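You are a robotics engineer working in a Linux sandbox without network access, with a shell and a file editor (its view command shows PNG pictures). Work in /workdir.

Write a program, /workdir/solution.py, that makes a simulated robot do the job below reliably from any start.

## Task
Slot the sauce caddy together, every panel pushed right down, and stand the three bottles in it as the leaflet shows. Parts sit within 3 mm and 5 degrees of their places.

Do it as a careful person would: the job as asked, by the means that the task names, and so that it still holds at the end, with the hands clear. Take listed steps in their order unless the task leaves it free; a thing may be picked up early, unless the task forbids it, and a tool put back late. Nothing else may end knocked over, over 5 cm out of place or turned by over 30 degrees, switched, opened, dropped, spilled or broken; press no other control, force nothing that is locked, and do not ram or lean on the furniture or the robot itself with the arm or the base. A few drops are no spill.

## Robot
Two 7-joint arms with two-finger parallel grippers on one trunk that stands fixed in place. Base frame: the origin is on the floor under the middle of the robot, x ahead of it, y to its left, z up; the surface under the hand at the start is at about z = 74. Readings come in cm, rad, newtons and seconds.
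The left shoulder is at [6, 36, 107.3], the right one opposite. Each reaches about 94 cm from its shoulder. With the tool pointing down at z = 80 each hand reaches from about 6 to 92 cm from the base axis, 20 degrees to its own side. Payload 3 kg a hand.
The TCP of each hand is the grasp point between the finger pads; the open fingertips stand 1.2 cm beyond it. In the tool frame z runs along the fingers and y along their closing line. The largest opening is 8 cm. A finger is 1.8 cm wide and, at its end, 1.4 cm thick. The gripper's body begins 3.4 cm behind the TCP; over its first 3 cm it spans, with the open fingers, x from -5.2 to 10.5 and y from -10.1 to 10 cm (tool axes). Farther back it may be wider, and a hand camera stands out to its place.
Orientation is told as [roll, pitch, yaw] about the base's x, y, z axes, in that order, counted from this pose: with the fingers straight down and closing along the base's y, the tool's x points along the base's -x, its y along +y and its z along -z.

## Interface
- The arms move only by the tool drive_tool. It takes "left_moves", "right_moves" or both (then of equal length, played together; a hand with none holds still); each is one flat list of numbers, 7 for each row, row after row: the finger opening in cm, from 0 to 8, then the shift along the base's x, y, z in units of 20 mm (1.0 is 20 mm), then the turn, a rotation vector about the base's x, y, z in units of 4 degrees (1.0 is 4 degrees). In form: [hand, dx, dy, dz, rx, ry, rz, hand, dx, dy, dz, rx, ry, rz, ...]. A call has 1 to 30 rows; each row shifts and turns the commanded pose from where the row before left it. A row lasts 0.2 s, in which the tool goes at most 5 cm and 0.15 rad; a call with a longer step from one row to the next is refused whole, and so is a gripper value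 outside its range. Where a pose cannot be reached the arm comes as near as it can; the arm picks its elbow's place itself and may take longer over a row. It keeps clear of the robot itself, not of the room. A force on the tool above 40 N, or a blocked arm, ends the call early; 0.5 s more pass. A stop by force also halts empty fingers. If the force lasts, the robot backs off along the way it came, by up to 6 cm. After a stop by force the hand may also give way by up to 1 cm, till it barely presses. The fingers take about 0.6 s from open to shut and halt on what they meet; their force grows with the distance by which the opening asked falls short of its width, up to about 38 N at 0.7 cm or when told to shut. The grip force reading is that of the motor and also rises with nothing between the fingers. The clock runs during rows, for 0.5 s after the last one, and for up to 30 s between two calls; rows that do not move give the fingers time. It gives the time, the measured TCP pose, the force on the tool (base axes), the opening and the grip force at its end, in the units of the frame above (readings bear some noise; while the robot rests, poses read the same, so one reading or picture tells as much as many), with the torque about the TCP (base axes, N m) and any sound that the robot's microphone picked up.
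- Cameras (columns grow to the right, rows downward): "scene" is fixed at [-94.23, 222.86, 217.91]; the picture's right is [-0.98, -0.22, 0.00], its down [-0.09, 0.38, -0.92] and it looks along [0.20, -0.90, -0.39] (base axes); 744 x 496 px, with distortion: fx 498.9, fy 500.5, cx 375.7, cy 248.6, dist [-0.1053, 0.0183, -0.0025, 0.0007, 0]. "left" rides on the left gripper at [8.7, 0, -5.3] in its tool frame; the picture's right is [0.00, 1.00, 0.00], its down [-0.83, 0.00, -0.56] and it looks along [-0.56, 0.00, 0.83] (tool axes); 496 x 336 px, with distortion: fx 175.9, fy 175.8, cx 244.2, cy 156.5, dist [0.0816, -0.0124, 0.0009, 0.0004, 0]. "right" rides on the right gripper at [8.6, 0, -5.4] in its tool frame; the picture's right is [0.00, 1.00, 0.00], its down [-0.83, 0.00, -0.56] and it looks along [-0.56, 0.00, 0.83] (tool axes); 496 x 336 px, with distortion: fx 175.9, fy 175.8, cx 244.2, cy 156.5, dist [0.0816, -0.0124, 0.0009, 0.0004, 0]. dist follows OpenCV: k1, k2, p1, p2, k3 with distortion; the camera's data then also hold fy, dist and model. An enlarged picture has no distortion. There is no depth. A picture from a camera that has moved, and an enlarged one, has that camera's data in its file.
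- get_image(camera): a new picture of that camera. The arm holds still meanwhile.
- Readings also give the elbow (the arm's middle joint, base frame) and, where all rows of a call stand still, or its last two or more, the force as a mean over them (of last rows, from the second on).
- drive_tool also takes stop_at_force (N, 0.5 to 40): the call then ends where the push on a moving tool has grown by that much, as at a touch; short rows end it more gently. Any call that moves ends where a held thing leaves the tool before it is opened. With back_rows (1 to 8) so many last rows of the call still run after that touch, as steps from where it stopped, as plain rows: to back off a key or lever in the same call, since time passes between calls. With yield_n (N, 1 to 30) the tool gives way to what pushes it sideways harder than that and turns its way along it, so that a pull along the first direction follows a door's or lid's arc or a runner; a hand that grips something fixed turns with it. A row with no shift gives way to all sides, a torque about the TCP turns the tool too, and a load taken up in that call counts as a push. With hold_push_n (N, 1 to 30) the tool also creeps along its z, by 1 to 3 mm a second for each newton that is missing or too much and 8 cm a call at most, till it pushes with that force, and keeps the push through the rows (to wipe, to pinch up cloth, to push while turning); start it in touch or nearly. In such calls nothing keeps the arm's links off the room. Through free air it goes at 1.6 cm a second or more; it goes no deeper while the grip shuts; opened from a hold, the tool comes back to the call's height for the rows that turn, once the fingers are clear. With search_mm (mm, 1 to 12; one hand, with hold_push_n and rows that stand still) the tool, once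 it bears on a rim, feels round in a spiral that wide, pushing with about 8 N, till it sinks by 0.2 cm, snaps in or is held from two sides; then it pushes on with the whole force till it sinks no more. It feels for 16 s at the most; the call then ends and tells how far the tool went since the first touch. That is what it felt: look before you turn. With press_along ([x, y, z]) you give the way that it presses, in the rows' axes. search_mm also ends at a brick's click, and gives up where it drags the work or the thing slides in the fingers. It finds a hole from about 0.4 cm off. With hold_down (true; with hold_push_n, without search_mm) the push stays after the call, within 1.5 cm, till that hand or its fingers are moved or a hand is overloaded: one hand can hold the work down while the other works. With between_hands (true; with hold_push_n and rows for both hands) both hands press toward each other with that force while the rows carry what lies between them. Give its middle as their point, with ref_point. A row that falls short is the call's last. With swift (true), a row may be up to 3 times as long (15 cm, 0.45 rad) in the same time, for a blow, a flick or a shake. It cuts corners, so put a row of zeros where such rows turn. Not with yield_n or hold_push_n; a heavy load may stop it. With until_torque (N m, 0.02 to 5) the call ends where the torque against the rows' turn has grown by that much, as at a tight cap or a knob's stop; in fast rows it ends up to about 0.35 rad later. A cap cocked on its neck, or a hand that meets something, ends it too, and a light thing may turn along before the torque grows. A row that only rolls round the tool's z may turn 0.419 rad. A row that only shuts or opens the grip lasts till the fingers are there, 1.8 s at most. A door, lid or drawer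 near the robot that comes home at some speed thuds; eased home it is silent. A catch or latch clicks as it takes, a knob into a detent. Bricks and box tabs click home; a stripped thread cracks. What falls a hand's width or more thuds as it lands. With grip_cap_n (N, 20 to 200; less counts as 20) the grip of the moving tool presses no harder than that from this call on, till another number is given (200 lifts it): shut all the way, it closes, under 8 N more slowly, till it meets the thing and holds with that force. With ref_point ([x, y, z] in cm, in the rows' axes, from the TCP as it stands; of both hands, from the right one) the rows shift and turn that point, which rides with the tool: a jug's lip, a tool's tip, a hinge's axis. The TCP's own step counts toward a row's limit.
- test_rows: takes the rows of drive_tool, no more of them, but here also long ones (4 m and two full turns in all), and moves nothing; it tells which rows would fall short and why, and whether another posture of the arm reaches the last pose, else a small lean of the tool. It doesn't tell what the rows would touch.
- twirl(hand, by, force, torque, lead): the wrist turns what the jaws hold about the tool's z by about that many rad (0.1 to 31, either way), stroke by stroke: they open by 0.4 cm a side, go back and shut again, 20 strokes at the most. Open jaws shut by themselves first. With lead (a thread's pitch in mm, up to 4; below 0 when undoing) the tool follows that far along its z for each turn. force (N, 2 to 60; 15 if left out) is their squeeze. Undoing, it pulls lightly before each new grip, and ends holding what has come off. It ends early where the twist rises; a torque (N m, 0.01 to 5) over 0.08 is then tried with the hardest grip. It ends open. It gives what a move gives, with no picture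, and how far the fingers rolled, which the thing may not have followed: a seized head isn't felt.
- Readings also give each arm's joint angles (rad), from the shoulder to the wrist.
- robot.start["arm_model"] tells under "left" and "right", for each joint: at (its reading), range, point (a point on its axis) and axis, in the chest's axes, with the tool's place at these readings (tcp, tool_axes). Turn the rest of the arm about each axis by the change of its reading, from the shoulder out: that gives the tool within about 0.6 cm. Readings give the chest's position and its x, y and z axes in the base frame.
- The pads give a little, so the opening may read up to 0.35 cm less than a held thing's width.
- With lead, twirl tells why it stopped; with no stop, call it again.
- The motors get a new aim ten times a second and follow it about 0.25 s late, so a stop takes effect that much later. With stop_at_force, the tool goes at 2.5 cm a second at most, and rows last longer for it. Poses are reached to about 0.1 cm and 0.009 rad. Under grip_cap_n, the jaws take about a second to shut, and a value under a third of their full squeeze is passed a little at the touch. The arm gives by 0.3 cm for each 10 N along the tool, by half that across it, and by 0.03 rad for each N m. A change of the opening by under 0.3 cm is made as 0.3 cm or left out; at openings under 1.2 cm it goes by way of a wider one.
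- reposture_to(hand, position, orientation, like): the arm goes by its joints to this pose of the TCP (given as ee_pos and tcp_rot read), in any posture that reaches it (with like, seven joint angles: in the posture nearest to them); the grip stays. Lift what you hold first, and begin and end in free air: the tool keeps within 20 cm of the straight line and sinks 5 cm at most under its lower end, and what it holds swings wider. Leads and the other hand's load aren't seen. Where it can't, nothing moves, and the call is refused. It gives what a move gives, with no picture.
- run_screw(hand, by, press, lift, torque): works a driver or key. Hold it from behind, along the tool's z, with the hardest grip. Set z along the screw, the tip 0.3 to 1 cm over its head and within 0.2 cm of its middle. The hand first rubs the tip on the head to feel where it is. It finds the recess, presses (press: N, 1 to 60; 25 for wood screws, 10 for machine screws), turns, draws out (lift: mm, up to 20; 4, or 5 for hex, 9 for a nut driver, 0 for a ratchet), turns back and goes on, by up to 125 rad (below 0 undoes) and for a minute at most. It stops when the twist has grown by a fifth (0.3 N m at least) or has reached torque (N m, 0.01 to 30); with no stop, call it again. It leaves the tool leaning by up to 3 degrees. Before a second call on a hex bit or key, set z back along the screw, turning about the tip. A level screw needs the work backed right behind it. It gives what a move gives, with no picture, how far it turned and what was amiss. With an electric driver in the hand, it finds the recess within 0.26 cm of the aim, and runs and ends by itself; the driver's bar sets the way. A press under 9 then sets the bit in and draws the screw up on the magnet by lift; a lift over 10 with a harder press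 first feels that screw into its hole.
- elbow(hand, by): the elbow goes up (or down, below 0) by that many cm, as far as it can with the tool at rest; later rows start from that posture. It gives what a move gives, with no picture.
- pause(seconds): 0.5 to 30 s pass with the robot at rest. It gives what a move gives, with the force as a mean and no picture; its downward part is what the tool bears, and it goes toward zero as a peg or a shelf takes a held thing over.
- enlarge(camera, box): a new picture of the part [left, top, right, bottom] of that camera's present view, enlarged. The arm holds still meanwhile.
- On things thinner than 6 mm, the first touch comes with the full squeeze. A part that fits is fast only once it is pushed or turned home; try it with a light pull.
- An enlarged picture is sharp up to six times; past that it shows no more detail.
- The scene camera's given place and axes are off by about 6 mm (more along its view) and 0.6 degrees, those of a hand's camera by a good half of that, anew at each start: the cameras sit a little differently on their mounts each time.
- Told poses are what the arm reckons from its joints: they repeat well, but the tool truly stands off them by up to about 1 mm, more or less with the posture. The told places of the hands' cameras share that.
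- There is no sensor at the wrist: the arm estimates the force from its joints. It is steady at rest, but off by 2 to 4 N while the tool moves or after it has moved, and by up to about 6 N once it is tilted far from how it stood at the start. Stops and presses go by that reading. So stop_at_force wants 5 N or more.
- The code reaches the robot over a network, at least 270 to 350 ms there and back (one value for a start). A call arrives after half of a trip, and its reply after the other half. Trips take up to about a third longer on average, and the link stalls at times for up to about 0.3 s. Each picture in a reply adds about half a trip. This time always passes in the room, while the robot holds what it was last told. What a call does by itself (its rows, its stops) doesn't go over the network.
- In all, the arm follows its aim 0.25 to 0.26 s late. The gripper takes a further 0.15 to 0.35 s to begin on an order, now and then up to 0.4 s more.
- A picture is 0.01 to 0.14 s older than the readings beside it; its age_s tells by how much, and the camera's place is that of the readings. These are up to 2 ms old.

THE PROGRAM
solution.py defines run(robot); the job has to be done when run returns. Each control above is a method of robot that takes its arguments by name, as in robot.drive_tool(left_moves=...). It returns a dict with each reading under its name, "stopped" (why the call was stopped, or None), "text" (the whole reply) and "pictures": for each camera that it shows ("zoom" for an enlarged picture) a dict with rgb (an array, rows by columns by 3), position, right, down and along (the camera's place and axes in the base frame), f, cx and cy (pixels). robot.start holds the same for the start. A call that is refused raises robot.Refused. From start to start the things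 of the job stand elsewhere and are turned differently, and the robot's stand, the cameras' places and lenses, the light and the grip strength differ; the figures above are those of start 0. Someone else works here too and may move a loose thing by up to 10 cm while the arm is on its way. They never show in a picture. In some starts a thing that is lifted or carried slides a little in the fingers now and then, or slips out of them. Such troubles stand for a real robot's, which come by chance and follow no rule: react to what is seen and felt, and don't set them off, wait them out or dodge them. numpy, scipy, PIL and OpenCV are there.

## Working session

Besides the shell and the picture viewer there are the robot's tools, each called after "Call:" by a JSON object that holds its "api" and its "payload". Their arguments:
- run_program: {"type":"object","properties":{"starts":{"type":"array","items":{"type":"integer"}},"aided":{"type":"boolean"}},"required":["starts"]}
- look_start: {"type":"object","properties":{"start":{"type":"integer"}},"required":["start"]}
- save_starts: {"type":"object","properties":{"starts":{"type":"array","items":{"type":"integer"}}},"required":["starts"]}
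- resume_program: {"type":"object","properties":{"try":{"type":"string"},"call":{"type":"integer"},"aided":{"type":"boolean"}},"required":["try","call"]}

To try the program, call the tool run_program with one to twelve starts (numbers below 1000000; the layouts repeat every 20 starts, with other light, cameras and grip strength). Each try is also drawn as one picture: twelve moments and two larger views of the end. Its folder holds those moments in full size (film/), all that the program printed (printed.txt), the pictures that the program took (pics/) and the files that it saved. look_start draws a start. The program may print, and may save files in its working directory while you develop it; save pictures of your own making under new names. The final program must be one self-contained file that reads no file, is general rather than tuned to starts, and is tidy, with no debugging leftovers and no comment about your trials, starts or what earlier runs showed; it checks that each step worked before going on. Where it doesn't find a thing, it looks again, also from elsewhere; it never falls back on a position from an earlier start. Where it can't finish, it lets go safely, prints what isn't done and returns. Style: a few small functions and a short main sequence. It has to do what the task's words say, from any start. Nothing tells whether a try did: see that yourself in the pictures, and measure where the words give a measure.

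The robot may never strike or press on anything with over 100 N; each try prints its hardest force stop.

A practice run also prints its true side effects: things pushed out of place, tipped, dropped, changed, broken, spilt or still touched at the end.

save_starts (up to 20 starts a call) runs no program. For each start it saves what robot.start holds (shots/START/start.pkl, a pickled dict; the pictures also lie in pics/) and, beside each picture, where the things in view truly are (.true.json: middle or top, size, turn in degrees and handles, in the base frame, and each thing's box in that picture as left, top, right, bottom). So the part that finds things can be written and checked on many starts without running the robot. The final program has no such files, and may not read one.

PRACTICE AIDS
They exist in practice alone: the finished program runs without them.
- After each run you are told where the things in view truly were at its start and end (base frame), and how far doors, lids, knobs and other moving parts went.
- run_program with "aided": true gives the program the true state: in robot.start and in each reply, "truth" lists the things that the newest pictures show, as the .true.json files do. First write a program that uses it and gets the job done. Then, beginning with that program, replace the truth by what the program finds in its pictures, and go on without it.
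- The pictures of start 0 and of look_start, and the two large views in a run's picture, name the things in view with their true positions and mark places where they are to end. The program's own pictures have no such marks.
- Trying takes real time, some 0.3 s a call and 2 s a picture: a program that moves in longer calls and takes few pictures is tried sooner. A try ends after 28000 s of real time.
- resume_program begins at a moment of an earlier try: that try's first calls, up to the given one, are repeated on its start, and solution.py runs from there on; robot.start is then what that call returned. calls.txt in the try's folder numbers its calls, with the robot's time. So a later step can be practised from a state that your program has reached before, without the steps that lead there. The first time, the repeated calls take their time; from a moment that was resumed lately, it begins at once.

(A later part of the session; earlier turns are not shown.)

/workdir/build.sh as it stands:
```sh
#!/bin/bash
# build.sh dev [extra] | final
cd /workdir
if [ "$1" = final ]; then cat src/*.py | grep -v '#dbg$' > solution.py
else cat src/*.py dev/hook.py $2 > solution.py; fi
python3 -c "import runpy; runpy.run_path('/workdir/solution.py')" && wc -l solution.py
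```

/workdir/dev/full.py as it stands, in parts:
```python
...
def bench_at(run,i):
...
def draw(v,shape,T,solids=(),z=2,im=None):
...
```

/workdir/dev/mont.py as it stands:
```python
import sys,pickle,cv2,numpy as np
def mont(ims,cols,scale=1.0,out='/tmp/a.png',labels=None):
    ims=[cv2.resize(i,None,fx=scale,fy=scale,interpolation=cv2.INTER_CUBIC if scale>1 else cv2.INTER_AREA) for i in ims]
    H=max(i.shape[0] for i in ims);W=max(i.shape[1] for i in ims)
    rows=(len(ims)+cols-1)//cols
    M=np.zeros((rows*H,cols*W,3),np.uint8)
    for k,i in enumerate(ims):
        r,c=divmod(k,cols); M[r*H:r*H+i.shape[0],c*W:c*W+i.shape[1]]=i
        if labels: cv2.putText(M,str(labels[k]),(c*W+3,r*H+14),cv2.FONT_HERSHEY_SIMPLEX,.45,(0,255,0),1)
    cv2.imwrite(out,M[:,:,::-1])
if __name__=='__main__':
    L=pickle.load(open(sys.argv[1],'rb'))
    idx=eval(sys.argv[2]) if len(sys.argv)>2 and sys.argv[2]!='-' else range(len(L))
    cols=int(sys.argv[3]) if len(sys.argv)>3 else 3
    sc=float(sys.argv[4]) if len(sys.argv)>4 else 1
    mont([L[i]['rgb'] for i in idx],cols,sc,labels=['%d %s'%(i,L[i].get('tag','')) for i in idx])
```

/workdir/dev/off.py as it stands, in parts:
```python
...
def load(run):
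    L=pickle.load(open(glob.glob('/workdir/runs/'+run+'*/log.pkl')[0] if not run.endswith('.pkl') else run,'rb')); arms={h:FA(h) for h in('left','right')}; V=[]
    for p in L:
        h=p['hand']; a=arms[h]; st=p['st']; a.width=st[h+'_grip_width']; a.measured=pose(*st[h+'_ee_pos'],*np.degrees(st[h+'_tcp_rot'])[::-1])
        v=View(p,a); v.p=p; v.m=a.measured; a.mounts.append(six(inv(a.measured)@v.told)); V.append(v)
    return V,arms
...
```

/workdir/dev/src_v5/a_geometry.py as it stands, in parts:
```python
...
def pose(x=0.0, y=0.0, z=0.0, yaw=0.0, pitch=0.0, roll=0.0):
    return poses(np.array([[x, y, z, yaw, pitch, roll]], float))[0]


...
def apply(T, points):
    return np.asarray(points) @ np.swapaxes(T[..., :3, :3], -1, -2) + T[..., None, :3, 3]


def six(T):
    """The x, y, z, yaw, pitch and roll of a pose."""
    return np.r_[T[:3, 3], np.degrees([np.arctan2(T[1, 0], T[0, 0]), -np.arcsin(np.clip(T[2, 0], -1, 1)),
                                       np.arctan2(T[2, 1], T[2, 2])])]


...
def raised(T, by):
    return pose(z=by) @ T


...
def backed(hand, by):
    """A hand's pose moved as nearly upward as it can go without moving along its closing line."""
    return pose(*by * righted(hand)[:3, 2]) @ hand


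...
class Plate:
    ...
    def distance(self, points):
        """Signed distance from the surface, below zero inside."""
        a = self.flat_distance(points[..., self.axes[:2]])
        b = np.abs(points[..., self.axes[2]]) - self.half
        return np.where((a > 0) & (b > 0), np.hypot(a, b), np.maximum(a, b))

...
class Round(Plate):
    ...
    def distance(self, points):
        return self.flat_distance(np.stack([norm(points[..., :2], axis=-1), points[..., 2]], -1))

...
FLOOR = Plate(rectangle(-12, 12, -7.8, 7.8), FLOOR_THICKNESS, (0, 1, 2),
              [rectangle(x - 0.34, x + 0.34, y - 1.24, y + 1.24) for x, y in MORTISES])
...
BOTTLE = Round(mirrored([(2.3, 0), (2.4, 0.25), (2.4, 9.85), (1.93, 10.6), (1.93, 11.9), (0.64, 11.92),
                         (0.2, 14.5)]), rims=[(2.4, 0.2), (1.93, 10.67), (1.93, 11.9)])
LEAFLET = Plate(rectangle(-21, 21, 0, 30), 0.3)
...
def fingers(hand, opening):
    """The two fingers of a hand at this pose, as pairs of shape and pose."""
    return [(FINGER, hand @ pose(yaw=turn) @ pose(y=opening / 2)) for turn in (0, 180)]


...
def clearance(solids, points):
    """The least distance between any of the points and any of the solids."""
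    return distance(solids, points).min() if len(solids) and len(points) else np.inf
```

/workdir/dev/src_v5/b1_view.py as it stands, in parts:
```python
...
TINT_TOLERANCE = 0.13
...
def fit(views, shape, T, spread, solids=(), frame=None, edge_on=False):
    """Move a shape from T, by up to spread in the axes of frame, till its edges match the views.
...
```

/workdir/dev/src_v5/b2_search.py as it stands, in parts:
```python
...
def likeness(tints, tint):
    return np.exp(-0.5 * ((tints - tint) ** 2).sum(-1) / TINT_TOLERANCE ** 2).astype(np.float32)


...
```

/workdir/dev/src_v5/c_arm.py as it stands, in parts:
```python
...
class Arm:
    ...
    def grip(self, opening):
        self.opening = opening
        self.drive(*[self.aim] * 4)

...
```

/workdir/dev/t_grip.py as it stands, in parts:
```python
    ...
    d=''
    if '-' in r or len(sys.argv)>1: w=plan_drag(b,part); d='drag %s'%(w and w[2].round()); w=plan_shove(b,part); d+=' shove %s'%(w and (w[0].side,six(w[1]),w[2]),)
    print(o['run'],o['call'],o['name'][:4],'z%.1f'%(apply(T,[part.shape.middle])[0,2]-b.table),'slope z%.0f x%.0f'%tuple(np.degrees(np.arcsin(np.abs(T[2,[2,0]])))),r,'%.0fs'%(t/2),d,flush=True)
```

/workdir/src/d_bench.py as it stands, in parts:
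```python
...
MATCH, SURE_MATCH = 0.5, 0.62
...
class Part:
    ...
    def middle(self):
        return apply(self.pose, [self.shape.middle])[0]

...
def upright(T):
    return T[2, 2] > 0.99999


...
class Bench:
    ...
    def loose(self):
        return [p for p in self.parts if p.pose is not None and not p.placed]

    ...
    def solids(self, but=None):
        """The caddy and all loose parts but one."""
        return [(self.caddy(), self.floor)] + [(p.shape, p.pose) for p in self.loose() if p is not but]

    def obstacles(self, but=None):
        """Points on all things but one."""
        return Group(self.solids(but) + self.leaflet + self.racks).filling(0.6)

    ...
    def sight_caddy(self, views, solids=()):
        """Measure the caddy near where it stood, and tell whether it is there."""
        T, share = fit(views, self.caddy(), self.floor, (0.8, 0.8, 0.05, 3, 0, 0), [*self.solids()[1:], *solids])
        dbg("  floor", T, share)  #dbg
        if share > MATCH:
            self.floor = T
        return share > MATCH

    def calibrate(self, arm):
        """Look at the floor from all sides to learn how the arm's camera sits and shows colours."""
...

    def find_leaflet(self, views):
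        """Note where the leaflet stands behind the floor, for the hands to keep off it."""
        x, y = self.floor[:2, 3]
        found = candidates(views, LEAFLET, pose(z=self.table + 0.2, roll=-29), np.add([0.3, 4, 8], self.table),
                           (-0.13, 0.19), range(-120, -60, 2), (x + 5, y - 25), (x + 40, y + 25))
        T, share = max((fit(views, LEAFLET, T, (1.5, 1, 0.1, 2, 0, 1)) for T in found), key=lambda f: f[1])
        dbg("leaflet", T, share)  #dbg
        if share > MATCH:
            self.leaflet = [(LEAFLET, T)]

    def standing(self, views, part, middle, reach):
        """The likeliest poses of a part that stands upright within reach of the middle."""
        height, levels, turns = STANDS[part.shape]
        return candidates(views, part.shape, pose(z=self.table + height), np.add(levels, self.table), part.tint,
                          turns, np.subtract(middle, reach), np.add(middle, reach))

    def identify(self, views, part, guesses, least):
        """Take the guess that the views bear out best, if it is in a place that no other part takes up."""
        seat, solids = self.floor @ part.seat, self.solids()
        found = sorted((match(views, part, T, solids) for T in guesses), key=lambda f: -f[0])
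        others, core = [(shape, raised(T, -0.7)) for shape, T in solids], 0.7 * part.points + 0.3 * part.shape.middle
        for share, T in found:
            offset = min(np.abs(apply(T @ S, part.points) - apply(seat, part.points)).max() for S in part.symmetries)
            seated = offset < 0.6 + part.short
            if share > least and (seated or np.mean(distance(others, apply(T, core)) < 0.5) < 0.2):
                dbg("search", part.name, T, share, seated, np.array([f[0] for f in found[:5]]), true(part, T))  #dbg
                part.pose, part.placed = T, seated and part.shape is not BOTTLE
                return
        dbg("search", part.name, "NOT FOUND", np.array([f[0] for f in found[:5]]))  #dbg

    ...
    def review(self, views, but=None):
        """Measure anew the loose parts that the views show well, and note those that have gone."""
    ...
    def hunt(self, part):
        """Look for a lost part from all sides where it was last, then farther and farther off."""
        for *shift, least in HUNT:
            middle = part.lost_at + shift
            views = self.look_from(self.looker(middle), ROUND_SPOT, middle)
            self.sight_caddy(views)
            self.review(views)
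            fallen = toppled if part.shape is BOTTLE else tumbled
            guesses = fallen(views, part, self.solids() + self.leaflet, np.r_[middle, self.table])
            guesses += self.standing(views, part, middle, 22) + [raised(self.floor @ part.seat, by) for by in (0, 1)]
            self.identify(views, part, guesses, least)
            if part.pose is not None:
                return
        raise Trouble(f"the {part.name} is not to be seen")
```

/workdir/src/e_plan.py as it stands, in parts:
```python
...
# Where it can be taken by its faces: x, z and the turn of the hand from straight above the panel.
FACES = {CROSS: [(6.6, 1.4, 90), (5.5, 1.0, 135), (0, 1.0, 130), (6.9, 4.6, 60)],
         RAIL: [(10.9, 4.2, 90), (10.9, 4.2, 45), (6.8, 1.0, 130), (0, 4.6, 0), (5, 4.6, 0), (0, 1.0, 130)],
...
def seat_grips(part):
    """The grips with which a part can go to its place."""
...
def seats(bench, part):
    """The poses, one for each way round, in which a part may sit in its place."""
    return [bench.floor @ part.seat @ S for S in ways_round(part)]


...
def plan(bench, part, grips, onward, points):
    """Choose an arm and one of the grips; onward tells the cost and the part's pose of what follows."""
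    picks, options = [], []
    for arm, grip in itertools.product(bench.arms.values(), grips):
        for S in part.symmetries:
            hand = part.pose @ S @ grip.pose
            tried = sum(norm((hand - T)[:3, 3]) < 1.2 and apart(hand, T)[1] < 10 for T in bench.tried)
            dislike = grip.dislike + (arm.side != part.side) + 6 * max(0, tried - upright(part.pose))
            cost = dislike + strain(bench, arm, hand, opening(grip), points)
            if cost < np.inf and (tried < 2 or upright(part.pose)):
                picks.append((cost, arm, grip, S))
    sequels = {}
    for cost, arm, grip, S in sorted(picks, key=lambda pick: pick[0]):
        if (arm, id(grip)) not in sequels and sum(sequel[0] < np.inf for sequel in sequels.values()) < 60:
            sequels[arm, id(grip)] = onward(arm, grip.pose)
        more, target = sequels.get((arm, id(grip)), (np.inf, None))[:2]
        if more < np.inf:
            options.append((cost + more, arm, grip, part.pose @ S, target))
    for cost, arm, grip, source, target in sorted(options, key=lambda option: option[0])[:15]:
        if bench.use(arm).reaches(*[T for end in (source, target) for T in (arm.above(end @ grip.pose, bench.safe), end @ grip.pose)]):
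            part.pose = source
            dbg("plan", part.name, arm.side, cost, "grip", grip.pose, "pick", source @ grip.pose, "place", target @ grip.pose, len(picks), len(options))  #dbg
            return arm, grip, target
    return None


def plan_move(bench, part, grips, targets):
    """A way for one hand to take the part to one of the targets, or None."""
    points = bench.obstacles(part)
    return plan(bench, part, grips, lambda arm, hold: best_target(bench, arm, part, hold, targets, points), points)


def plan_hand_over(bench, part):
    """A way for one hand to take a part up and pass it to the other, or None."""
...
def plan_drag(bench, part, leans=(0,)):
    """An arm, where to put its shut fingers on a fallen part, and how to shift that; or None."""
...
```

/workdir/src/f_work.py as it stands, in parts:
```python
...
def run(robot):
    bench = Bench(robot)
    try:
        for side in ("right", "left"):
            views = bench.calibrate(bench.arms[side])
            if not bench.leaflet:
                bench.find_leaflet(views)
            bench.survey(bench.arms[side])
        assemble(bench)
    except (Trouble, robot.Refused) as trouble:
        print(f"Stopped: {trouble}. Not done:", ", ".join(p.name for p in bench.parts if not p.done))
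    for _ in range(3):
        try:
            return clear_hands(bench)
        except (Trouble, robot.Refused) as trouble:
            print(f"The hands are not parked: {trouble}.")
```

View /tmp/a.png

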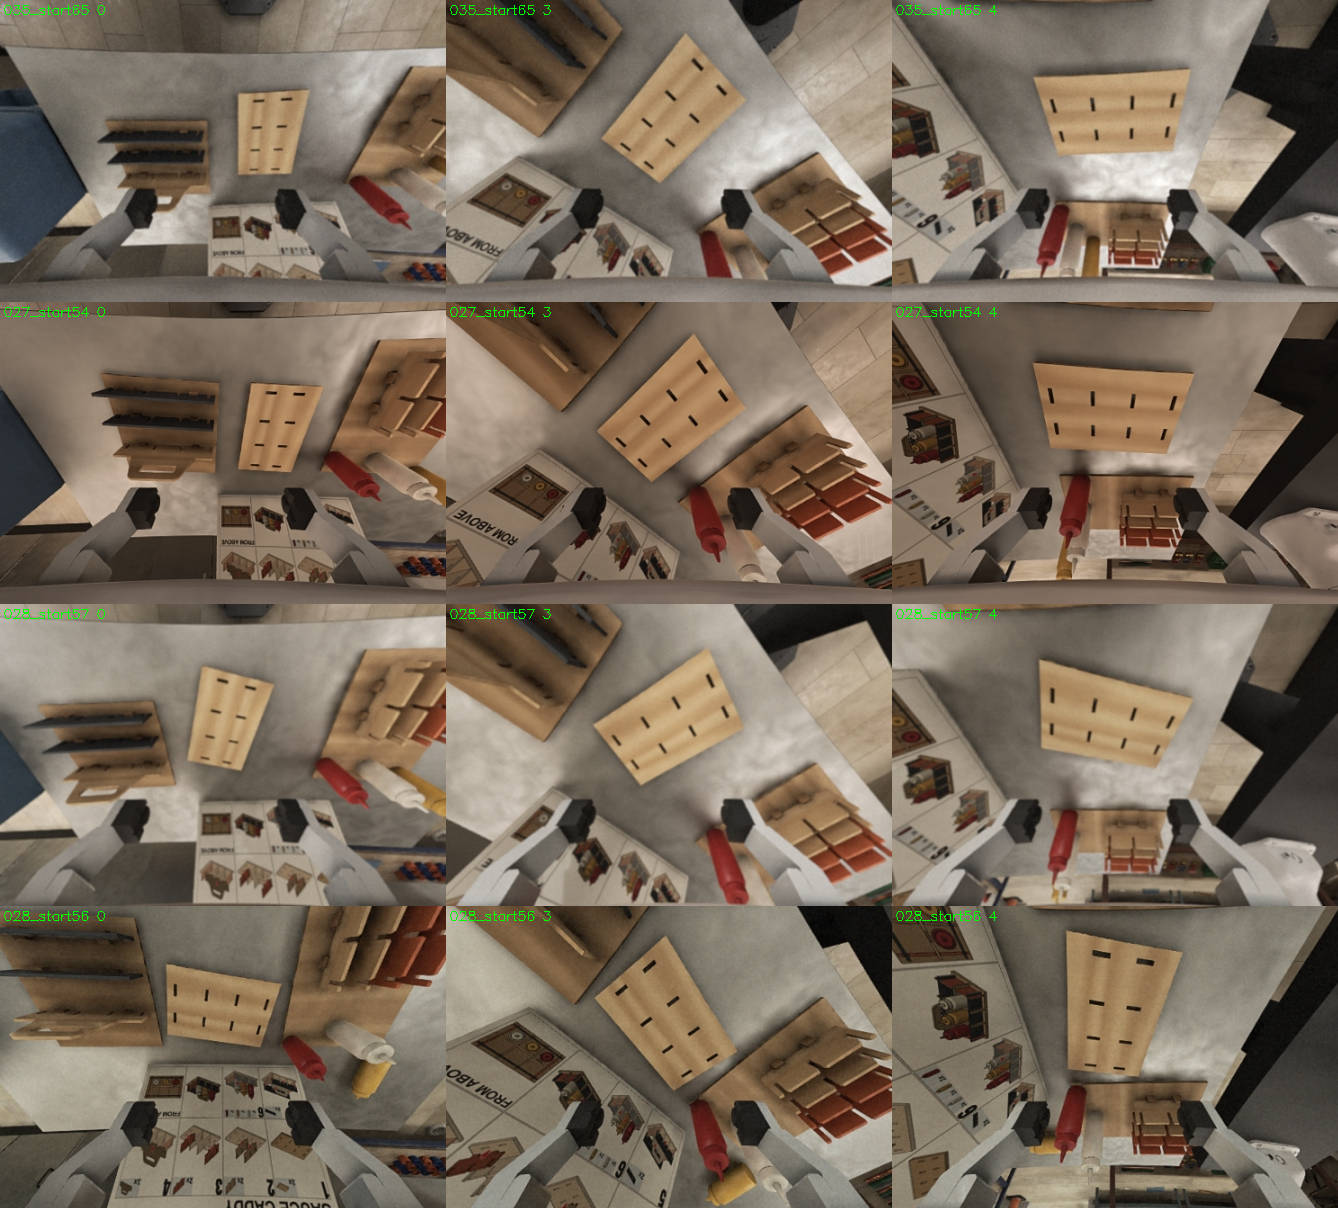

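```bash
cd /workdir; cat > /tmp/tl.py <<'E'
exec(open('/workdir/dev/full.py').read())
runs=sys.argv[1:]
for r in runs:
    L=pickle.load(open(f'/workdir/runs/{r}/log.pkl','rb')); i=next(i for i,p in enumerate(L) if p['state'] and p['state']['parts'][0]['pose'] is not None)
    b,V=bench_at(r,i); t=next(x for p in L for x in p['truth'] if 'leaflet' in x['name']); foot=apply(pose(*t['centre'][:2],0,t['yaw']),[(0,-9.65,0)])[0]
    out=[]
    for idx in (range(2,7),range(7)):
        b.leaflet=[]; R=[]
        def dbg(*a): R.append(a)
        b.find_leaflet([V[k] for k in idx]); out.append('%s %.2f'%((R[0][1][:2,3]-foot[:2]).round(1),R[0][2]))
    print(r,foot[:2].round(),six(b.floor)[[0,1]].round(),*out,flush=True)
E
python3 /tmp/tl.py 035_start65 027_start54 028_start57 028_start56 035_start67 > /tmp/l1.txt & python3 /tmp/tl.py 022_start45 035_start62 035_start66 028_start58 023_start41 > /tmp/l2.txt; wait; cat /tmp/l1.txt /tmp/l2.txt
```

```text
035_start65 [84.  3.] [58. -1.] [-2.8  7.7] 0.28 [-13.   -8.4] 0.42
027_start54 [80.  6.] [57. -0.] [-10.4 -20.9] 0.44 [-10.1 -21. ] 0.41
028_start57 [81.  0.] [ 54. -12.] [ 9.6 11.3] 0.35 [ 0.1 -0.1] 0.92
028_start56 [ 66. -13.] [ 50. -14.] [-8.  -3.1] 0.53 [ 0.2 -4. ] 0.60
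035_start67 [83. -8.] [64. -1.] [-11.2   3.4] 0.43 [0.2 0.2] 0.85
022_start45 [84.  3.] [59. -1.] [ 7.9 20.7] 0.32 [-13.  -14.2] 0.41
035_start62 [74.  8.] [60.  9.] [ 0.1 -0. ] 0.76 [0.2 0.2] 0.77
035_start66 [ 86. -13.] [70. -5.] [0.2 0.1] 0.82 [0.2 0.2] 0.81
028_start58 [ 86. -10.] [ 69. -16.] [0.2 0.1] 0.85 [0.2 0.1] 0.85
023_start41 [79. -3.] [ 58. -10.] [0.5 0.7] 0.80 [0.3 0.1] 0.87
```

```bash
cd /workdir; python3 - <<'E'
def sub(f,a,b):
    s=open(f).read(); assert s.count(a)==1,(f,a,s.count(a)); open(f,'w').write(s.replace(a,b))
f='src/d_bench.py'
s=open(f).read(); a=s.index('    def find_leaflet'); b=s.index('    def standing')
s=s[:a]+'''    def find_leaflet(self, views):
        """Note where the leaflet stands, near where it stood or else behind the floor, to keep off it."""
        x, y = self.floor[:2, 3]
        guesses = [T for _, T in self.leaflet] or [pose(x + ahead, y + aside, self.table + 0.3, -90, 0, -29.5)
                                                   for ahead in (15, 21, 27) for aside in (-12, -4, 4, 12)]
        T, share = max((fit(views, LEAFLET, T, (4, 5, 0.1, 12, 0, 0), self.solids(), pose(*T[:3, 3]))
                        for T in guesses), key=lambda f: f[1])
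        dbg("leaflet", T, share)  #dbg
        if share > SURE_MATCH:
            self.leaflet = [(LEAFLET, T)]

'''+s[b:]
open(f,'w').write(s)
E
sed -i 's/b.leaflet=\[\]; R=\[\]/b.leaflet=[]; R=[]; [setattr(p,"pose",None) for p in b.parts]/' /tmp/tl.py
time (python3 /tmp/tl.py 035_start65 027_start54 028_start57 028_start56 035_start67 > /tmp/l1.txt & python3 /tmp/tl.py 022_start45 035_start62 035_start66 028_start58 023_start41 > /tmp/l2.txt; wait); cat /tmp/l1.txt /tmp/l2.txt
```

```text
035_start65 [84.  3.] [58. -1.] [0.3 0.2] 0.92 [0.3 0.2] 0.91
027_start54 [80.  6.] [57. -0.] [0.2 0. ] 0.89 [0.2 0. ] 0.90
028_start57 [81.  0.] [ 54. -12.] [ 0.1 -0. ] 0.93 [ 0.1 -0.1] 0.92
028_start56 [ 66. -13.] [ 50. -14.] [0.2 0. ] 0.88 [ 0.3 -0. ] 0.89
035_start67 [83. -8.] [64. -1.] [0.2 0.2] 0.85 [0.2 0.2] 0.85
022_start45 [84.  3.] [59. -1.] [ 0.1 -0. ] 0.90 [ 0.1 -0. ] 0.90
035_start62 [74.  8.] [60.  9.] [0.2 0. ] 0.86 [0.2 0. ] 0.86
035_start66 [ 86. -13.] [70. -5.] [0.2 0.1] 0.89 [0.2 0.1] 0.87
028_start58 [ 86. -10.] [ 69. -16.] [0.2 0.1] 0.87 [0.2 0.1] 0.86
023_start41 [79. -3.] [ 58. -10.] [0.2 0. ] 0.89 [0.2 0. ] 0.88
real	1m16.405s
user	2m25.778s
sys	0m4.323s
```

```bash
cd /workdir; python3 - <<'E'
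def sub(f,a,b):
    s=open(f).read(); assert s.count(a)==1,(f,a,s.count(a)); open(f,'w').write(s.replace(a,b))
f='src/d_bench.py'
sub(f,'''        x, y = self.floor[:2, 3]
        guesses = [T for _, T in self.leaflet] or''','''        if any(fit(views, LEAFLET, T, [0.2] * 6, self.solids())[1] > SURE_MATCH for _, T in self.leaflet):
            return
        x, y = self.floor[:2, 3]
        guesses = [T for _, T in self.leaflet] or''')
sub(f,'''            self.sight_caddy(views)
            self.review(views)
''','''            self.sight_caddy(views)
            self.review(views)
            self.find_leaflet(views)
''')
sub(f,'''        others, core = [(shape, raised(T, -0.7)) for shape, T in solids], 0.7 * part.points + 0.3 * part.shape.middle
''','''        others, core = [(shape, raised(T, -0.7)) for shape, T in solids], 0.7 * part.points + 0.3 * part.shape.middle
        margin = 0.5 if norm(part.tint) < TINT_TOLERANCE else 0  # a part of bare wood is easily taken for another
''')
sub(f,"apply(T, core)) < 0.5) < 0.2)","apply(T, core)) < margin) < 0.2)")
f='src/f_work.py'
sub(f,'''            views = bench.calibrate(bench.arms[side])
            if not bench.leaflet:
                bench.find_leaflet(views)
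''','''            bench.find_leaflet(bench.calibrate(bench.arms[side]))
''')
E
grep -n "search\|  pic \|TROUBLE" runs/035_start64/log.txt | awk -F'|' '{split($1,a,":"); if (a[2]>=130 && a[2]<=160) print}' | cut -c1-200; grep -n "leaflet" runs/035_start63/log.txt | head -3; grep "  pic " runs/035_start63/log.txt | awk -F'|' '$1>640 && $1<670'
```

```text
173:137|281   pic 33 right
175:140|284   pic 34 right
177:143|288   pic 35 right
179:146|291   pic 36 right
181:149|295   pic 37 right
183:152|298   pic 38 right
190:152|298 search end panel NOT FOUND [0.79 0.79 0.51 0.47 0.47]
193:156|338   pic 39 left
195:159|342   pic 40 left
19:22|31 leaflet [ 80.47  -7.66  74.33 -86.85   0.63 -29.81] 0.88
641|1384   pic 153 right
644|1387   pic 154 right
647|1408   pic 155 right
650|1411   pic 156 right
653|1414   pic 157 right
656|1417   pic 158 right
659|1421   pic 159 right
662|1424   pic 160 right
```

```bash
cd /workdir; python3 - <<'E'
def sub(f,a,b):
    s=open(f).read(); assert s.count(a)==1,(f,a,s.count(a)); open(f,'w').write(s.replace(a,b))
f='src/d_bench.py'
sub(f,'''        others, core = [(shape, raised(T, -0.7)) for shape, T in solids], 0.7 * part.points + 0.3 * part.shape.middle
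        margin = 0.5 if norm(part.tint) < TINT_TOLERANCE else 0  # a part of bare wood is easily taken for another
''','')
sub(f,"(seated or np.mean(distance(others, apply(T, core)) < margin) < 0.2):","(seated or self.vacant(part, T)):")
sub(f,'''    def identify(self''','''    def vacant(self, part, T):
        """Whether the part would be neither within another at this pose nor close by one of its own tint."""
        core = apply(raised(T, 0.7), 0.7 * part.points + 0.3 * part.shape.middle)
        things = [(FLOOR, self.floor, (0, 0))] + [(p.shape, p.pose, p.tint) for p in self.loose()]
        things += [(p.shape, self.floor @ p.seat, p.tint) for p in self.parts if p.placed]
        taken = [distance([(shape, at)], core) < 0.5 * (likeness(np.array(tint), part.tint) > 0.5)
                 for shape, at, tint in things]
        return np.any(taken, axis=0).mean() < 0.2

    def identify(self''')
E
cat > /tmp/th.py <<'E'
# th.py RUN PIC PARTINDEX : redo the hunt's identification on pics PIC-5..PIC and plan
exec(open('/workdir/dev/full.py').read())
run,i,k=sys.argv[1],int(sys.argv[2]),int(sys.argv[3])
b,V=bench_at(run,i); views=V[i-5:i+1]; part=b.parts[k]; part.lost_at=V[i].p['state']['parts'][k]['lost_at']; middle=part.lost_at
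b.sight_caddy(views); b.review(views); b.find_leaflet(views)
fallen = toppled if part.shape is BOTTLE else tumbled
g=fallen(views, part, b.solids() + b.leaflet, np.r_[middle, b.table])+b.standing(views, part, middle, 22) + [raised(b.floor @ part.seat, by) for by in (0, 1)]
b.identify(views,part,g,SURE_MATCH); print([ (t['name'],t['centre'],t['yaw'],t['tilt']) for t in views[-1].p['truth'] if t['name'] in (part.name,'sauce caddy leaflet')])
T=part.pose; print('in floor',six(inv(b.floor)@T)); pickle.dump((T,b.floor,b.leaflet and b.leaflet[0][1]),open('/tmp/th_%s.pkl'%run,'wb'))
print('move',bool(plan_move(b,part,seat_grips(part),seats(b,part)))); part.pose=T
print('over',bool(plan_hand_over(b,part))); part.pose=T
w=plan_drag(b,part); print('drag',w and (w[0].side,six(w[1]),w[2]))
ims=[draw(v,part.shape,T,b.solids(part)) for v in views[:6:2]]; mont(ims,3,.65,'/tmp/%s.png'%run)
E
python3 /tmp/th.py 035_start64 38 2 > /tmp/l1.txt 2>&1 & python3 /tmp/th.py 035_start63 160 9 > /tmp/l2.txt 2>&1; wait; cat /tmp/l1.txt /tmp/l2.txt | cut -c1-220
```

```text
  floor [ 54.47  -6.34  74.71 -90.87  -0.     0.  ] 0.73
  review handle panel 1 0.71 0.01
  review side rail 1 0.89 0.02
  review side rail 1 0.91 0.01
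  review ketchup bottle 1 0.85 0.41
  review mayonnaise bottle 1 0.85 0.38
search end panel [51.84 -2.18 76.54 -0.82 -0.15 -0.08] 0.8 False [0.8  0.79 0.51 0.47 0.47] 
[('end panel', [44.9, 30.8, 78.2], -96.0, 0), ('end panel', [51.8, -2.2, 78.7], -91.0, 0), ('sauce caddy leaflet', [84.2, -12.3, 87.3], -93.0, 0)]
in floor [-4.13 -2.69  1.83 90.04 -0.15 -0.08]
plan end panel left 1.56 grip [ 0.   0.   4.3  0.  -0.   0. ] pick [51.83 -2.17 80.84 -0.82 -0.15 -0.08] place [ 54.32 -16.54  79.71  -0.87  -0.     0.  ] 130 114
move True
plan end panel right 15.11 grip [ -4.4   0.    4.3   0.  -30.    0. ] pick [ 56.23  -2.23  80.85 179.13 -29.85   0.09] place [ 48.    -3.75 101.35  90.   -30.    -0.  ] 130 12
over True
    shift -8.98 [-2.09  2.15  0.  ]
    shift -8.53 [-2.75  1.19  0.  ]
    shift -6.35 [-3.    0.04  0.  ]
    shift -2.51 [-1.11  2.79  0.  ]
    shift 18.72 [0.04 3.   0.  ]
    shift 19.15 [1.19 2.75 0.  ]
    shift 20.15 [2.15 2.09 0.  ]
    shift 21.84 [2.79 1.11 0.  ]
drag ('right', array([ 46.83,  -2.1 ,  82.93, 150.  ,  -0.  ,   0.  ]), array([-2.75,  1.19, -6.58]))
  floor [ 65.9   -1.85  74.59 -88.91  -0.     0.  ] 0.75
leaflet [ 83.02  -6.97  74.38 -92.77   0.63 -29.81] 0.81
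search mayonnaise bottle [ 80.37  16.13  76.33  64.92  89.27 155.21] 0.76 False [0.76 0.54 0.49 0.47 0.46] 
[('mayonnaise bottle', [80.3, 8.9, 76.4], -1.0, 90), ('sauce caddy leaflet', [92.5, -7.4, 87.3], -93.0, 0)]
in floor [-17.71  14.81   1.73 153.82  89.27 155.21]
move False
over False
    shift -11.59 [-5.45 15.04  0.  ]
    shift -11.26 [-3.41  9.4   0.  ]
    shift -10.56 [-10.79  11.81   0.  ]
    shift -1.11 [-4.05  4.43  0.  ]
    shift 0.12 [0.27 5.99 0.  ]
    shift 6.22 [-6.75  7.38  0.  ]
    shift 18.68 [-2.04  5.64  0.  ]
    shift 19.22 [-2.02  2.21  0.  ]
drag ('left', array([ 80.69,  10.63,  79.87, -30.  ,  -0.  ,   0.  ]), array([-5.45, 15.04,  0.  ]))
```

```bash
cd /workdir; (python3 dev/t_grip.py 02 > /tmp/g1_old.txt 2>&1 & python3 dev/t_grip.py 03 > /tmp/g2_old.txt 2>&1; wait) ; python3 - <<'E'
def sub(f,a,b):
    s=open(f).read(); assert s.count(a)==1,(f,a,s.count(a)); open(f,'w').write(s.replace(a,b))
f='src/e_plan.py'
sub(f,'''    picks, options = [], []
    for arm, grip in''','''    picks, options, others = [], [], bench.obstacles(part)
    others = others[norm(others - part.middle(), axis=1) < 18]
    for arm, grip in''')
sub(f,'''            if cost < np.inf and (tried < 2 or upright(part.pose)):
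                picks.append((cost, arm, grip, S))
''','''            shuts = cost < np.inf and clearance(fingers(backed(hand, 0.45), grip.width + 0.2), others) > -0.1
            if shuts and (tried < 2 or upright(part.pose)):
                picks.append((cost, arm, grip, S))
''')
E
wc -l /tmp/g?_old.txt
```

```text
Still running in the background as job /tmp/bash_jobs.1000/e06c3c2f2154 (pid 8724).
```

```bash
cd /workdir; wc -l /tmp/g?_old.txt; sed -i "s/if '-' in r or len(sys.argv)>1: w=plan_drag/if 0: w=plan_drag/" dev/t_grip.py; (python3 dev/t_grip.py 02 > /tmp/g1_new.txt 2>&1 & (python3 dev/t_grip.py 03 > /tmp/g2_new.txt 2>&1;  python3 /tmp/th.py 035_start64 38 2 > /tmp/l1.txt 2>&1); wait); for k in 1 2; do paste <(cut -d']' -f1 /tmp/g${k}_old.txt) <(cut -d'[' -f2 /tmp/g${k}_new.txt | cut -d']' -f1) | awk -F'\t' '{split($1,a,"["); if (a[2]!=$2) print}'; done; grep -A1 "^plan\|^move\|^over" /tmp/l1.txt | cut -c1-200
```

```text
  45 /tmp/g1_old.txt
  27 /tmp/g2_old.txt
  72 total
move False
over False
    shift -8.98 [-2.09  2.15  0.  ]
```

```bash
cd /workdir; sed -i 's/(0, 1.0, 130), (6.9, 4.6, 60)\]/(0, 1.0, 130), (6.9, 4.6, 60), (6.6, 4.3, 30)]/' src/e_plan.py; python3 /tmp/th.py 035_start64 38 2 2>&1 | grep "^plan\|^move\|^over" | cut -c1-220; cat dev/mkresume.py | head -40
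```

```text
move False
plan end panel left 18.94 grip [  6.6   0.    4.3 180.  -30.    0. ] pick [ 45.23  -2.07  80.82  -0.78 -30.15  -0.09] place [ 48.     4.85 101.35 -90.   -30.     0.  ] 4 4
over True
# mkresume.py NPARTS RUN:PIC ... -> dev/x_resume.py : restores what was known at that picture
import sys,pickle,base64
S={}
for a in sys.argv[2:]:
    run,i=a.split(':'); i=int(i); L=pickle.load(open('/workdir/runs/'+run+'/log.pkl','rb')); S[L[i]['st']['clock']]=L[i]['state']
    print(run,'call',[l for l in open('/workdir/runs/'+run+'/calls.txt') if 'get_image' in l][i].strip(),L[i]['st']['clock'])
blob=base64.b64encode(pickle.dumps(S)).decode()
open('/workdir/dev/x_resume.py','w').write('''
import base64
_S1 = _pk.loads(base64.b64decode("%s"))
def _run(robot):
    b = Bench(robot); st = _S1[min(_S1, key=lambda c: abs(c - robot.start['clock']))]; b.floor = st["floor"]; b.table = st["table"]; b.leaflet = [(LEAFLET, T) for T in st["leaflet"]]
    b.racks = [(list(RACKS.values())[i], T) for i, T in st["racks"]]
    for p, q in zip(b.parts, st["parts"]): p.pose, p.placed, p.done, p.stood, p.lost_at = q["pose"], q["placed"], q["done"], q["stood"], q["lost_at"]
    for h, a in b.arms.items():
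        s = st["arms"][h]; a.camera_error = s["camera_error"]; a.wood = s["wood"]; a.mounts = [six(s["mount"])] * 9
        a.opening, a.held, a.span, a.part = s["opening"], s["held"], s["span"], s["part"] and b.parts[s["part"] - 1]
    goal = sum(p.done for p in b.parts) + %d
    global next_part
    _np = next_part
    def next_part(b): return _np(b) if sum(p.done for p in b.parts) < goal else None
    assemble(b)
'''%(blob,int(sys.argv[1])))
```

```bash
cd /workdir; grep "  pic " runs/035_start62/log.txt | awk -F'|' '$1>600 && $1<625' | head -2; grep "  pic " runs/035_start66/log.txt | awk -F'|' '$1>385 && $1<410' | head -3; python3 dev/mkresume.py 1 035_start62:156 035_start63:155 035_start64:33 035_start66:85; ./build.sh dev dev/x_resume.py
```

```text
606|1387   pic 156 right
609|1390   pic 157 right
393|851   pic 85 left
396|854   pic 86 left
399|856   pic 87 left
035_start62 call 609 1387.3 s get_image 1387.0
035_start63 call 652 1408.3 s get_image 1407.9
035_start64 call 138 281.7 s get_image 281.4
035_start66 call 397 851.0 s get_image 850.6
1785 solution.py
```

Call:
{"api": "resume_program", "payload": {"try": "035_start64", "call": 138, "aided": true}}

```text
start 64: the program ran to its end; ended at 392 s after 47 calls; force stops 0; side effects: none; picture: runs/036_start64/film.png
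truly, at the start (base frame, cm): caddy floor middle [54.2, -6.5, 74.7], turned -91.0 degrees; end panel middle [44.9, 30.8, 78.2], turned -96.0 degrees; divider panel middle [44.0, 21.6, 78.2], turned -96.0 degrees; divider panel middle [43.5, 17.0, 78.2], turned -96.0 degrees; end panel middle [44.4, 26.2, 78.2], turned -96.0 degrees; side rail middle [42.0, -36.5, 77.7], turned -96.0 degrees; side rail middle [48.0, -37.1, 77.7], turned -96.0 degrees; handle panel middle [55.9, -37.9, 81.5], turned -96.0 degrees; ketchup bottle middle [64.2, 14.0, 82.1], turned 85.0 degrees; mustard bottle middle [65.9, 31.3, 82.1], turned 158.0 degrees; mayonnaise bottle middle [65.2, 21.7, 82.1], turned 27.0 degrees; caddy divider board middle [50.7, 23.2, 75.4], turned -96.0 degrees; caddy rail board middle [51.9, -37.5, 75.2], turned -96.0 degrees; sauce caddy leaflet middle [84.2, -12.3, 87.3], turned -93.0 degrees
truly, at the end (base frame, cm): caddy floor middle [54.5, -6.4, 74.7], turned -91.0 degrees; end panel middle [44.9, 30.8, 78.2], turned -96.0 degrees; divider panel middle [54.5, -9.8, 77.6], turned -91.0 degrees; divider panel middle [54.5, -3.0, 77.6], turned -90.0 degrees; end panel middle [54.4, -16.6, 77.6], turned -90.0 degrees; side rail middle [42.0, -36.5, 77.7], turned -96.0 degrees; side rail middle [48.0, -37.1, 77.7], turned -96.0 degrees; handle panel middle [55.9, -37.9, 81.5], turned -96.0 degrees; ketchup bottle middle [64.2, 14.0, 82.1], turned 85.0 degrees; mustard bottle middle [65.9, 31.3, 82.1], turned 158.0 degrees; mayonnaise bottle middle [65.2, 21.7, 82.1], turned 27.0 degrees; caddy rail board middle [51.9, -37.5, 75.2], turned -96.0 degrees; sauce caddy leaflet middle [84.2, -12.3, 87.3], turned -93.0 degrees; caddy divider board middle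 [50.7, 23.2, 75.4], turned -96.0 degrees
```

Call:
{"api": "resume_program", "payload": {"try": "035_start66", "call": 397, "aided": true}}

```text
start 66: the program ran to its end; ended at 972 s after 64 calls; force stops 0; side effects: none; picture: runs/037_start66/film.png
truly, at the start (base frame, cm): caddy floor middle [69.6, -5.3, 74.7], turned -178.0 degrees; end panel middle [57.4, 33.3, 78.2], turned -97.0 degrees; divider panel middle [56.3, 24.1, 78.2], turned -97.0 degrees; divider panel middle [55.8, 19.6, 78.2], turned -97.0 degrees; end panel middle [56.8, 28.7, 78.2], turned -97.0 degrees; side rail middle [57.1, -29.4, 77.7], turned -101.0 degrees; side rail middle [63.0, -30.6, 77.7], turned -101.0 degrees; handle panel middle [70.9, -32.1, 81.5], turned -101.0 degrees; ketchup bottle middle [70.7, 15.1, 82.1], turned 54.0 degrees; mustard bottle middle [72.9, 34.7, 82.1], turned 89.0 degrees; mayonnaise bottle middle [74.0, 24.4, 82.1], turned -97.0 degrees; caddy divider board middle [63.0, 25.7, 75.4], turned -97.0 degrees; caddy rail board middle [66.9, -31.3, 75.2], turned -101.0 degrees
truly, at the end (base frame, cm): caddy floor middle [68.5, -5.0, 74.7], turned -177.0 degrees; end panel middle [58.3, -5.4, 77.6], turned -177.0 degrees; divider panel middle [65.1, -5.2, 77.6], turned -177.0 degrees; divider panel middle [71.8, -4.9, 77.6], turned -177.0 degrees; end panel middle [78.7, -4.6, 77.6], turned -177.0 degrees; side rail middle [68.8, -11.2, 78.2], turned -178.0 degrees; side rail middle [68.2, 1.2, 78.2], turned -177.0 degrees; handle panel middle [68.5, -5.0, 82.0], turned 2.0 degrees; ketchup bottle middle [87.0, 13.8, 76.4], turned -19.0 degrees; mustard bottle middle [68.4, -2.0, 82.6], turned 15.0 degrees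; mayonnaise bottle middle [73.9, 24.4, 82.1], turned -96.0 degrees; sauce caddy leaflet middle [95.3, -13.8, 87.3], turned -93.0 degrees; pie box front wall middle [65.0, -4.0, 62.1], turned to 0.0 degrees (shut 90.0, open 0.0); caddy divider board middle [63.0, 25.6, 75.4], turned -96.0 degrees; caddy rail board middle [67.0, -31.3, 75.2], turned -101.0 degrees
truly, parts that move: pie box front wall turns from 90 (shut) to 0 (open) degrees: 0 at the start, 0 to 0 on the way, 0 at the end
Setback: no grip on the ketchup bottle leaves the hand room.
Setback: the mustard bottle stands 2 mm off its place.
```

Call:
{"api": "resume_program", "payload": {"try": "035_start62", "call": 609, "aided": true}}

```text
start 62: the program ran to its end; ended at 1576 s after 79 calls; force stops 1, the hardest at 44 N; side effects: none; picture: runs/038_start62/film.png
truly, at the start (base frame, cm): caddy floor middle [59.9, 9.0, 74.7], turned -2.0 degrees; end panel middle [46.6, 41.0, 78.2], turned -89.0 degrees; divider panel middle [46.8, 31.8, 78.2], turned -89.0 degrees; divider panel middle [47.0, 27.2, 78.2], turned -89.0 degrees; end panel middle [46.7, 36.4, 78.2], turned -89.0 degrees; side rail middle [47.5, -26.3, 77.7], turned -94.0 degrees; side rail middle [53.4, -26.7, 77.7], turned -94.0 degrees; handle panel middle [61.4, -27.3, 81.5], turned -94.0 degrees; ketchup bottle middle [64.0, 24.1, 82.1], turned -99.0 degrees; mustard bottle middle [52.6, 56.3, 76.4], turned -176.0 degrees; mayonnaise bottle middle [64.3, 34.6, 82.1], turned -89.0 degrees; caddy divider board middle [53.3, 34.3, 75.4], turned -89.0 degrees; caddy rail board middle [57.4, -27.0, 75.2], turned -94.0 degrees; sauce caddy leaflet middle [84.0, 8.4, 87.3], turned -88.0 degrees
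truly, at the end (base frame, cm): caddy floor middle [56.9, 9.0, 74.7], turned -2.0 degrees; end panel middle [67.1, 8.6, 77.6], turned -2.0 degrees; divider panel middle [60.3, 8.9, 77.6], turned 178.0 degrees; divider panel middle [53.5, 9.1, 77.6], turned 178.0 degrees; end panel middle [46.7, 9.4, 77.6], turned -2.0 degrees; side rail middle [57.2, 15.2, 78.2], turned 178.0 degrees; side rail middle [56.7, 2.8, 78.2], turned 178.0 degrees; handle panel middle [56.9, 9.0, 82.0], turned 178.0 degrees; ketchup bottle middle [63.9, 24.1, 82.1], turned -100.0 degrees; mustard bottle middle [52.6, 56.3, 76.4], turned -176.0 degrees; mayonnaise bottle middle [64.3, 34.6, 82.1], turned -89.0 degrees; caddy divider board middle [53.3, 34.4, 75.4], turned -89.0 degrees; caddy rail board middle [57.4, -27.0, 75.2], turned -94.0 degrees; sauce caddy leaflet middle [84.0, 8.4, 87.3], turned -88.0 degrees
truly, parts that move: dehumidifier fan turns from 0 (shut) to 360 (open) degrees: -0 at the start, -0 to -0 on the way, -0 at the end
```

Call:
{"api": "resume_program", "payload": {"try": "035_start63", "call": 652, "aided": true}}

```text
start 63: the program ran to its end; ended at 1813 s after 198 calls; force stops 0; side effects: none; picture: runs/039_start63/film.png
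truly, at the start (base frame, cm): caddy floor middle [65.6, -1.9, 74.7], turned -90.0 degrees; end panel middle [51.3, 33.7, 78.2], turned -90.0 degrees; divider panel middle [51.3, 24.5, 78.2], turned -90.0 degrees; divider panel middle [51.2, 19.9, 78.2], turned -90.0 degrees; end panel middle [51.3, 29.1, 78.2], turned -90.0 degrees; side rail middle [51.6, -31.2, 77.7], turned -90.0 degrees; side rail middle [57.6, -31.2, 77.7], turned -90.0 degrees; handle panel middle [65.6, -31.1, 81.5], turned -90.0 degrees; ketchup bottle middle [68.7, 19.2, 82.1], turned -90.0 degrees; mustard bottle middle [65.2, 48.4, 76.4], turned 2.0 degrees; mayonnaise bottle middle [68.8, 26.7, 82.1], turned -90.0 degrees; caddy divider board middle [57.8, 26.8, 75.4], turned -90.0 degrees; caddy rail board middle [61.6, -31.2, 75.2], turned -90.0 degrees; sauce caddy leaflet middle [90.0, -7.1, 87.3], turned -87.0 degrees
truly, at the end (base frame, cm): caddy floor middle [66.0, -1.8, 74.7], turned -89.0 degrees; end panel middle [66.2, -12.0, 77.6], turned -89.0 degrees; divider panel middle [65.9, 1.6, 77.6], turned -89.0 degrees; divider panel middle [66.1, -5.2, 77.6], turned -89.0 degrees; end panel middle [65.8, 8.4, 77.7], turned -89.0 degrees; side rail middle [72.2, -1.7, 78.2], turned -89.0 degrees; side rail middle [59.8, -1.9, 78.2], turned -89.0 degrees; handle panel middle [66.0, -1.8, 82.0], turned -89.0 degrees; ketchup bottle middle [62.8, 4.9, 82.6], turned -44.0 degrees; mustard bottle middle [63.1, -1.8, 82.6], turned 174.0 degrees; mayonnaise bottle middle [63.1, -8.8, 82.6], turned -61.0 degrees; caddy rail board middle [61.3, -31.2, 75.2], turned -90.0 degrees; sauce caddy leaflet middle [92.5, -7.4, 87.3], turned -93.0 degrees; caddy divider board middle [57.8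, 27.0, 75.4], turned -91.0 degrees
truly, parts that move: dehumidifier fan turns from 0 (shut) to 360 (open) degrees: -0 at the start, -0 to -0 on the way, -0 at the end
Setback: the fingers did not close on the mayonnaise bottle.
```

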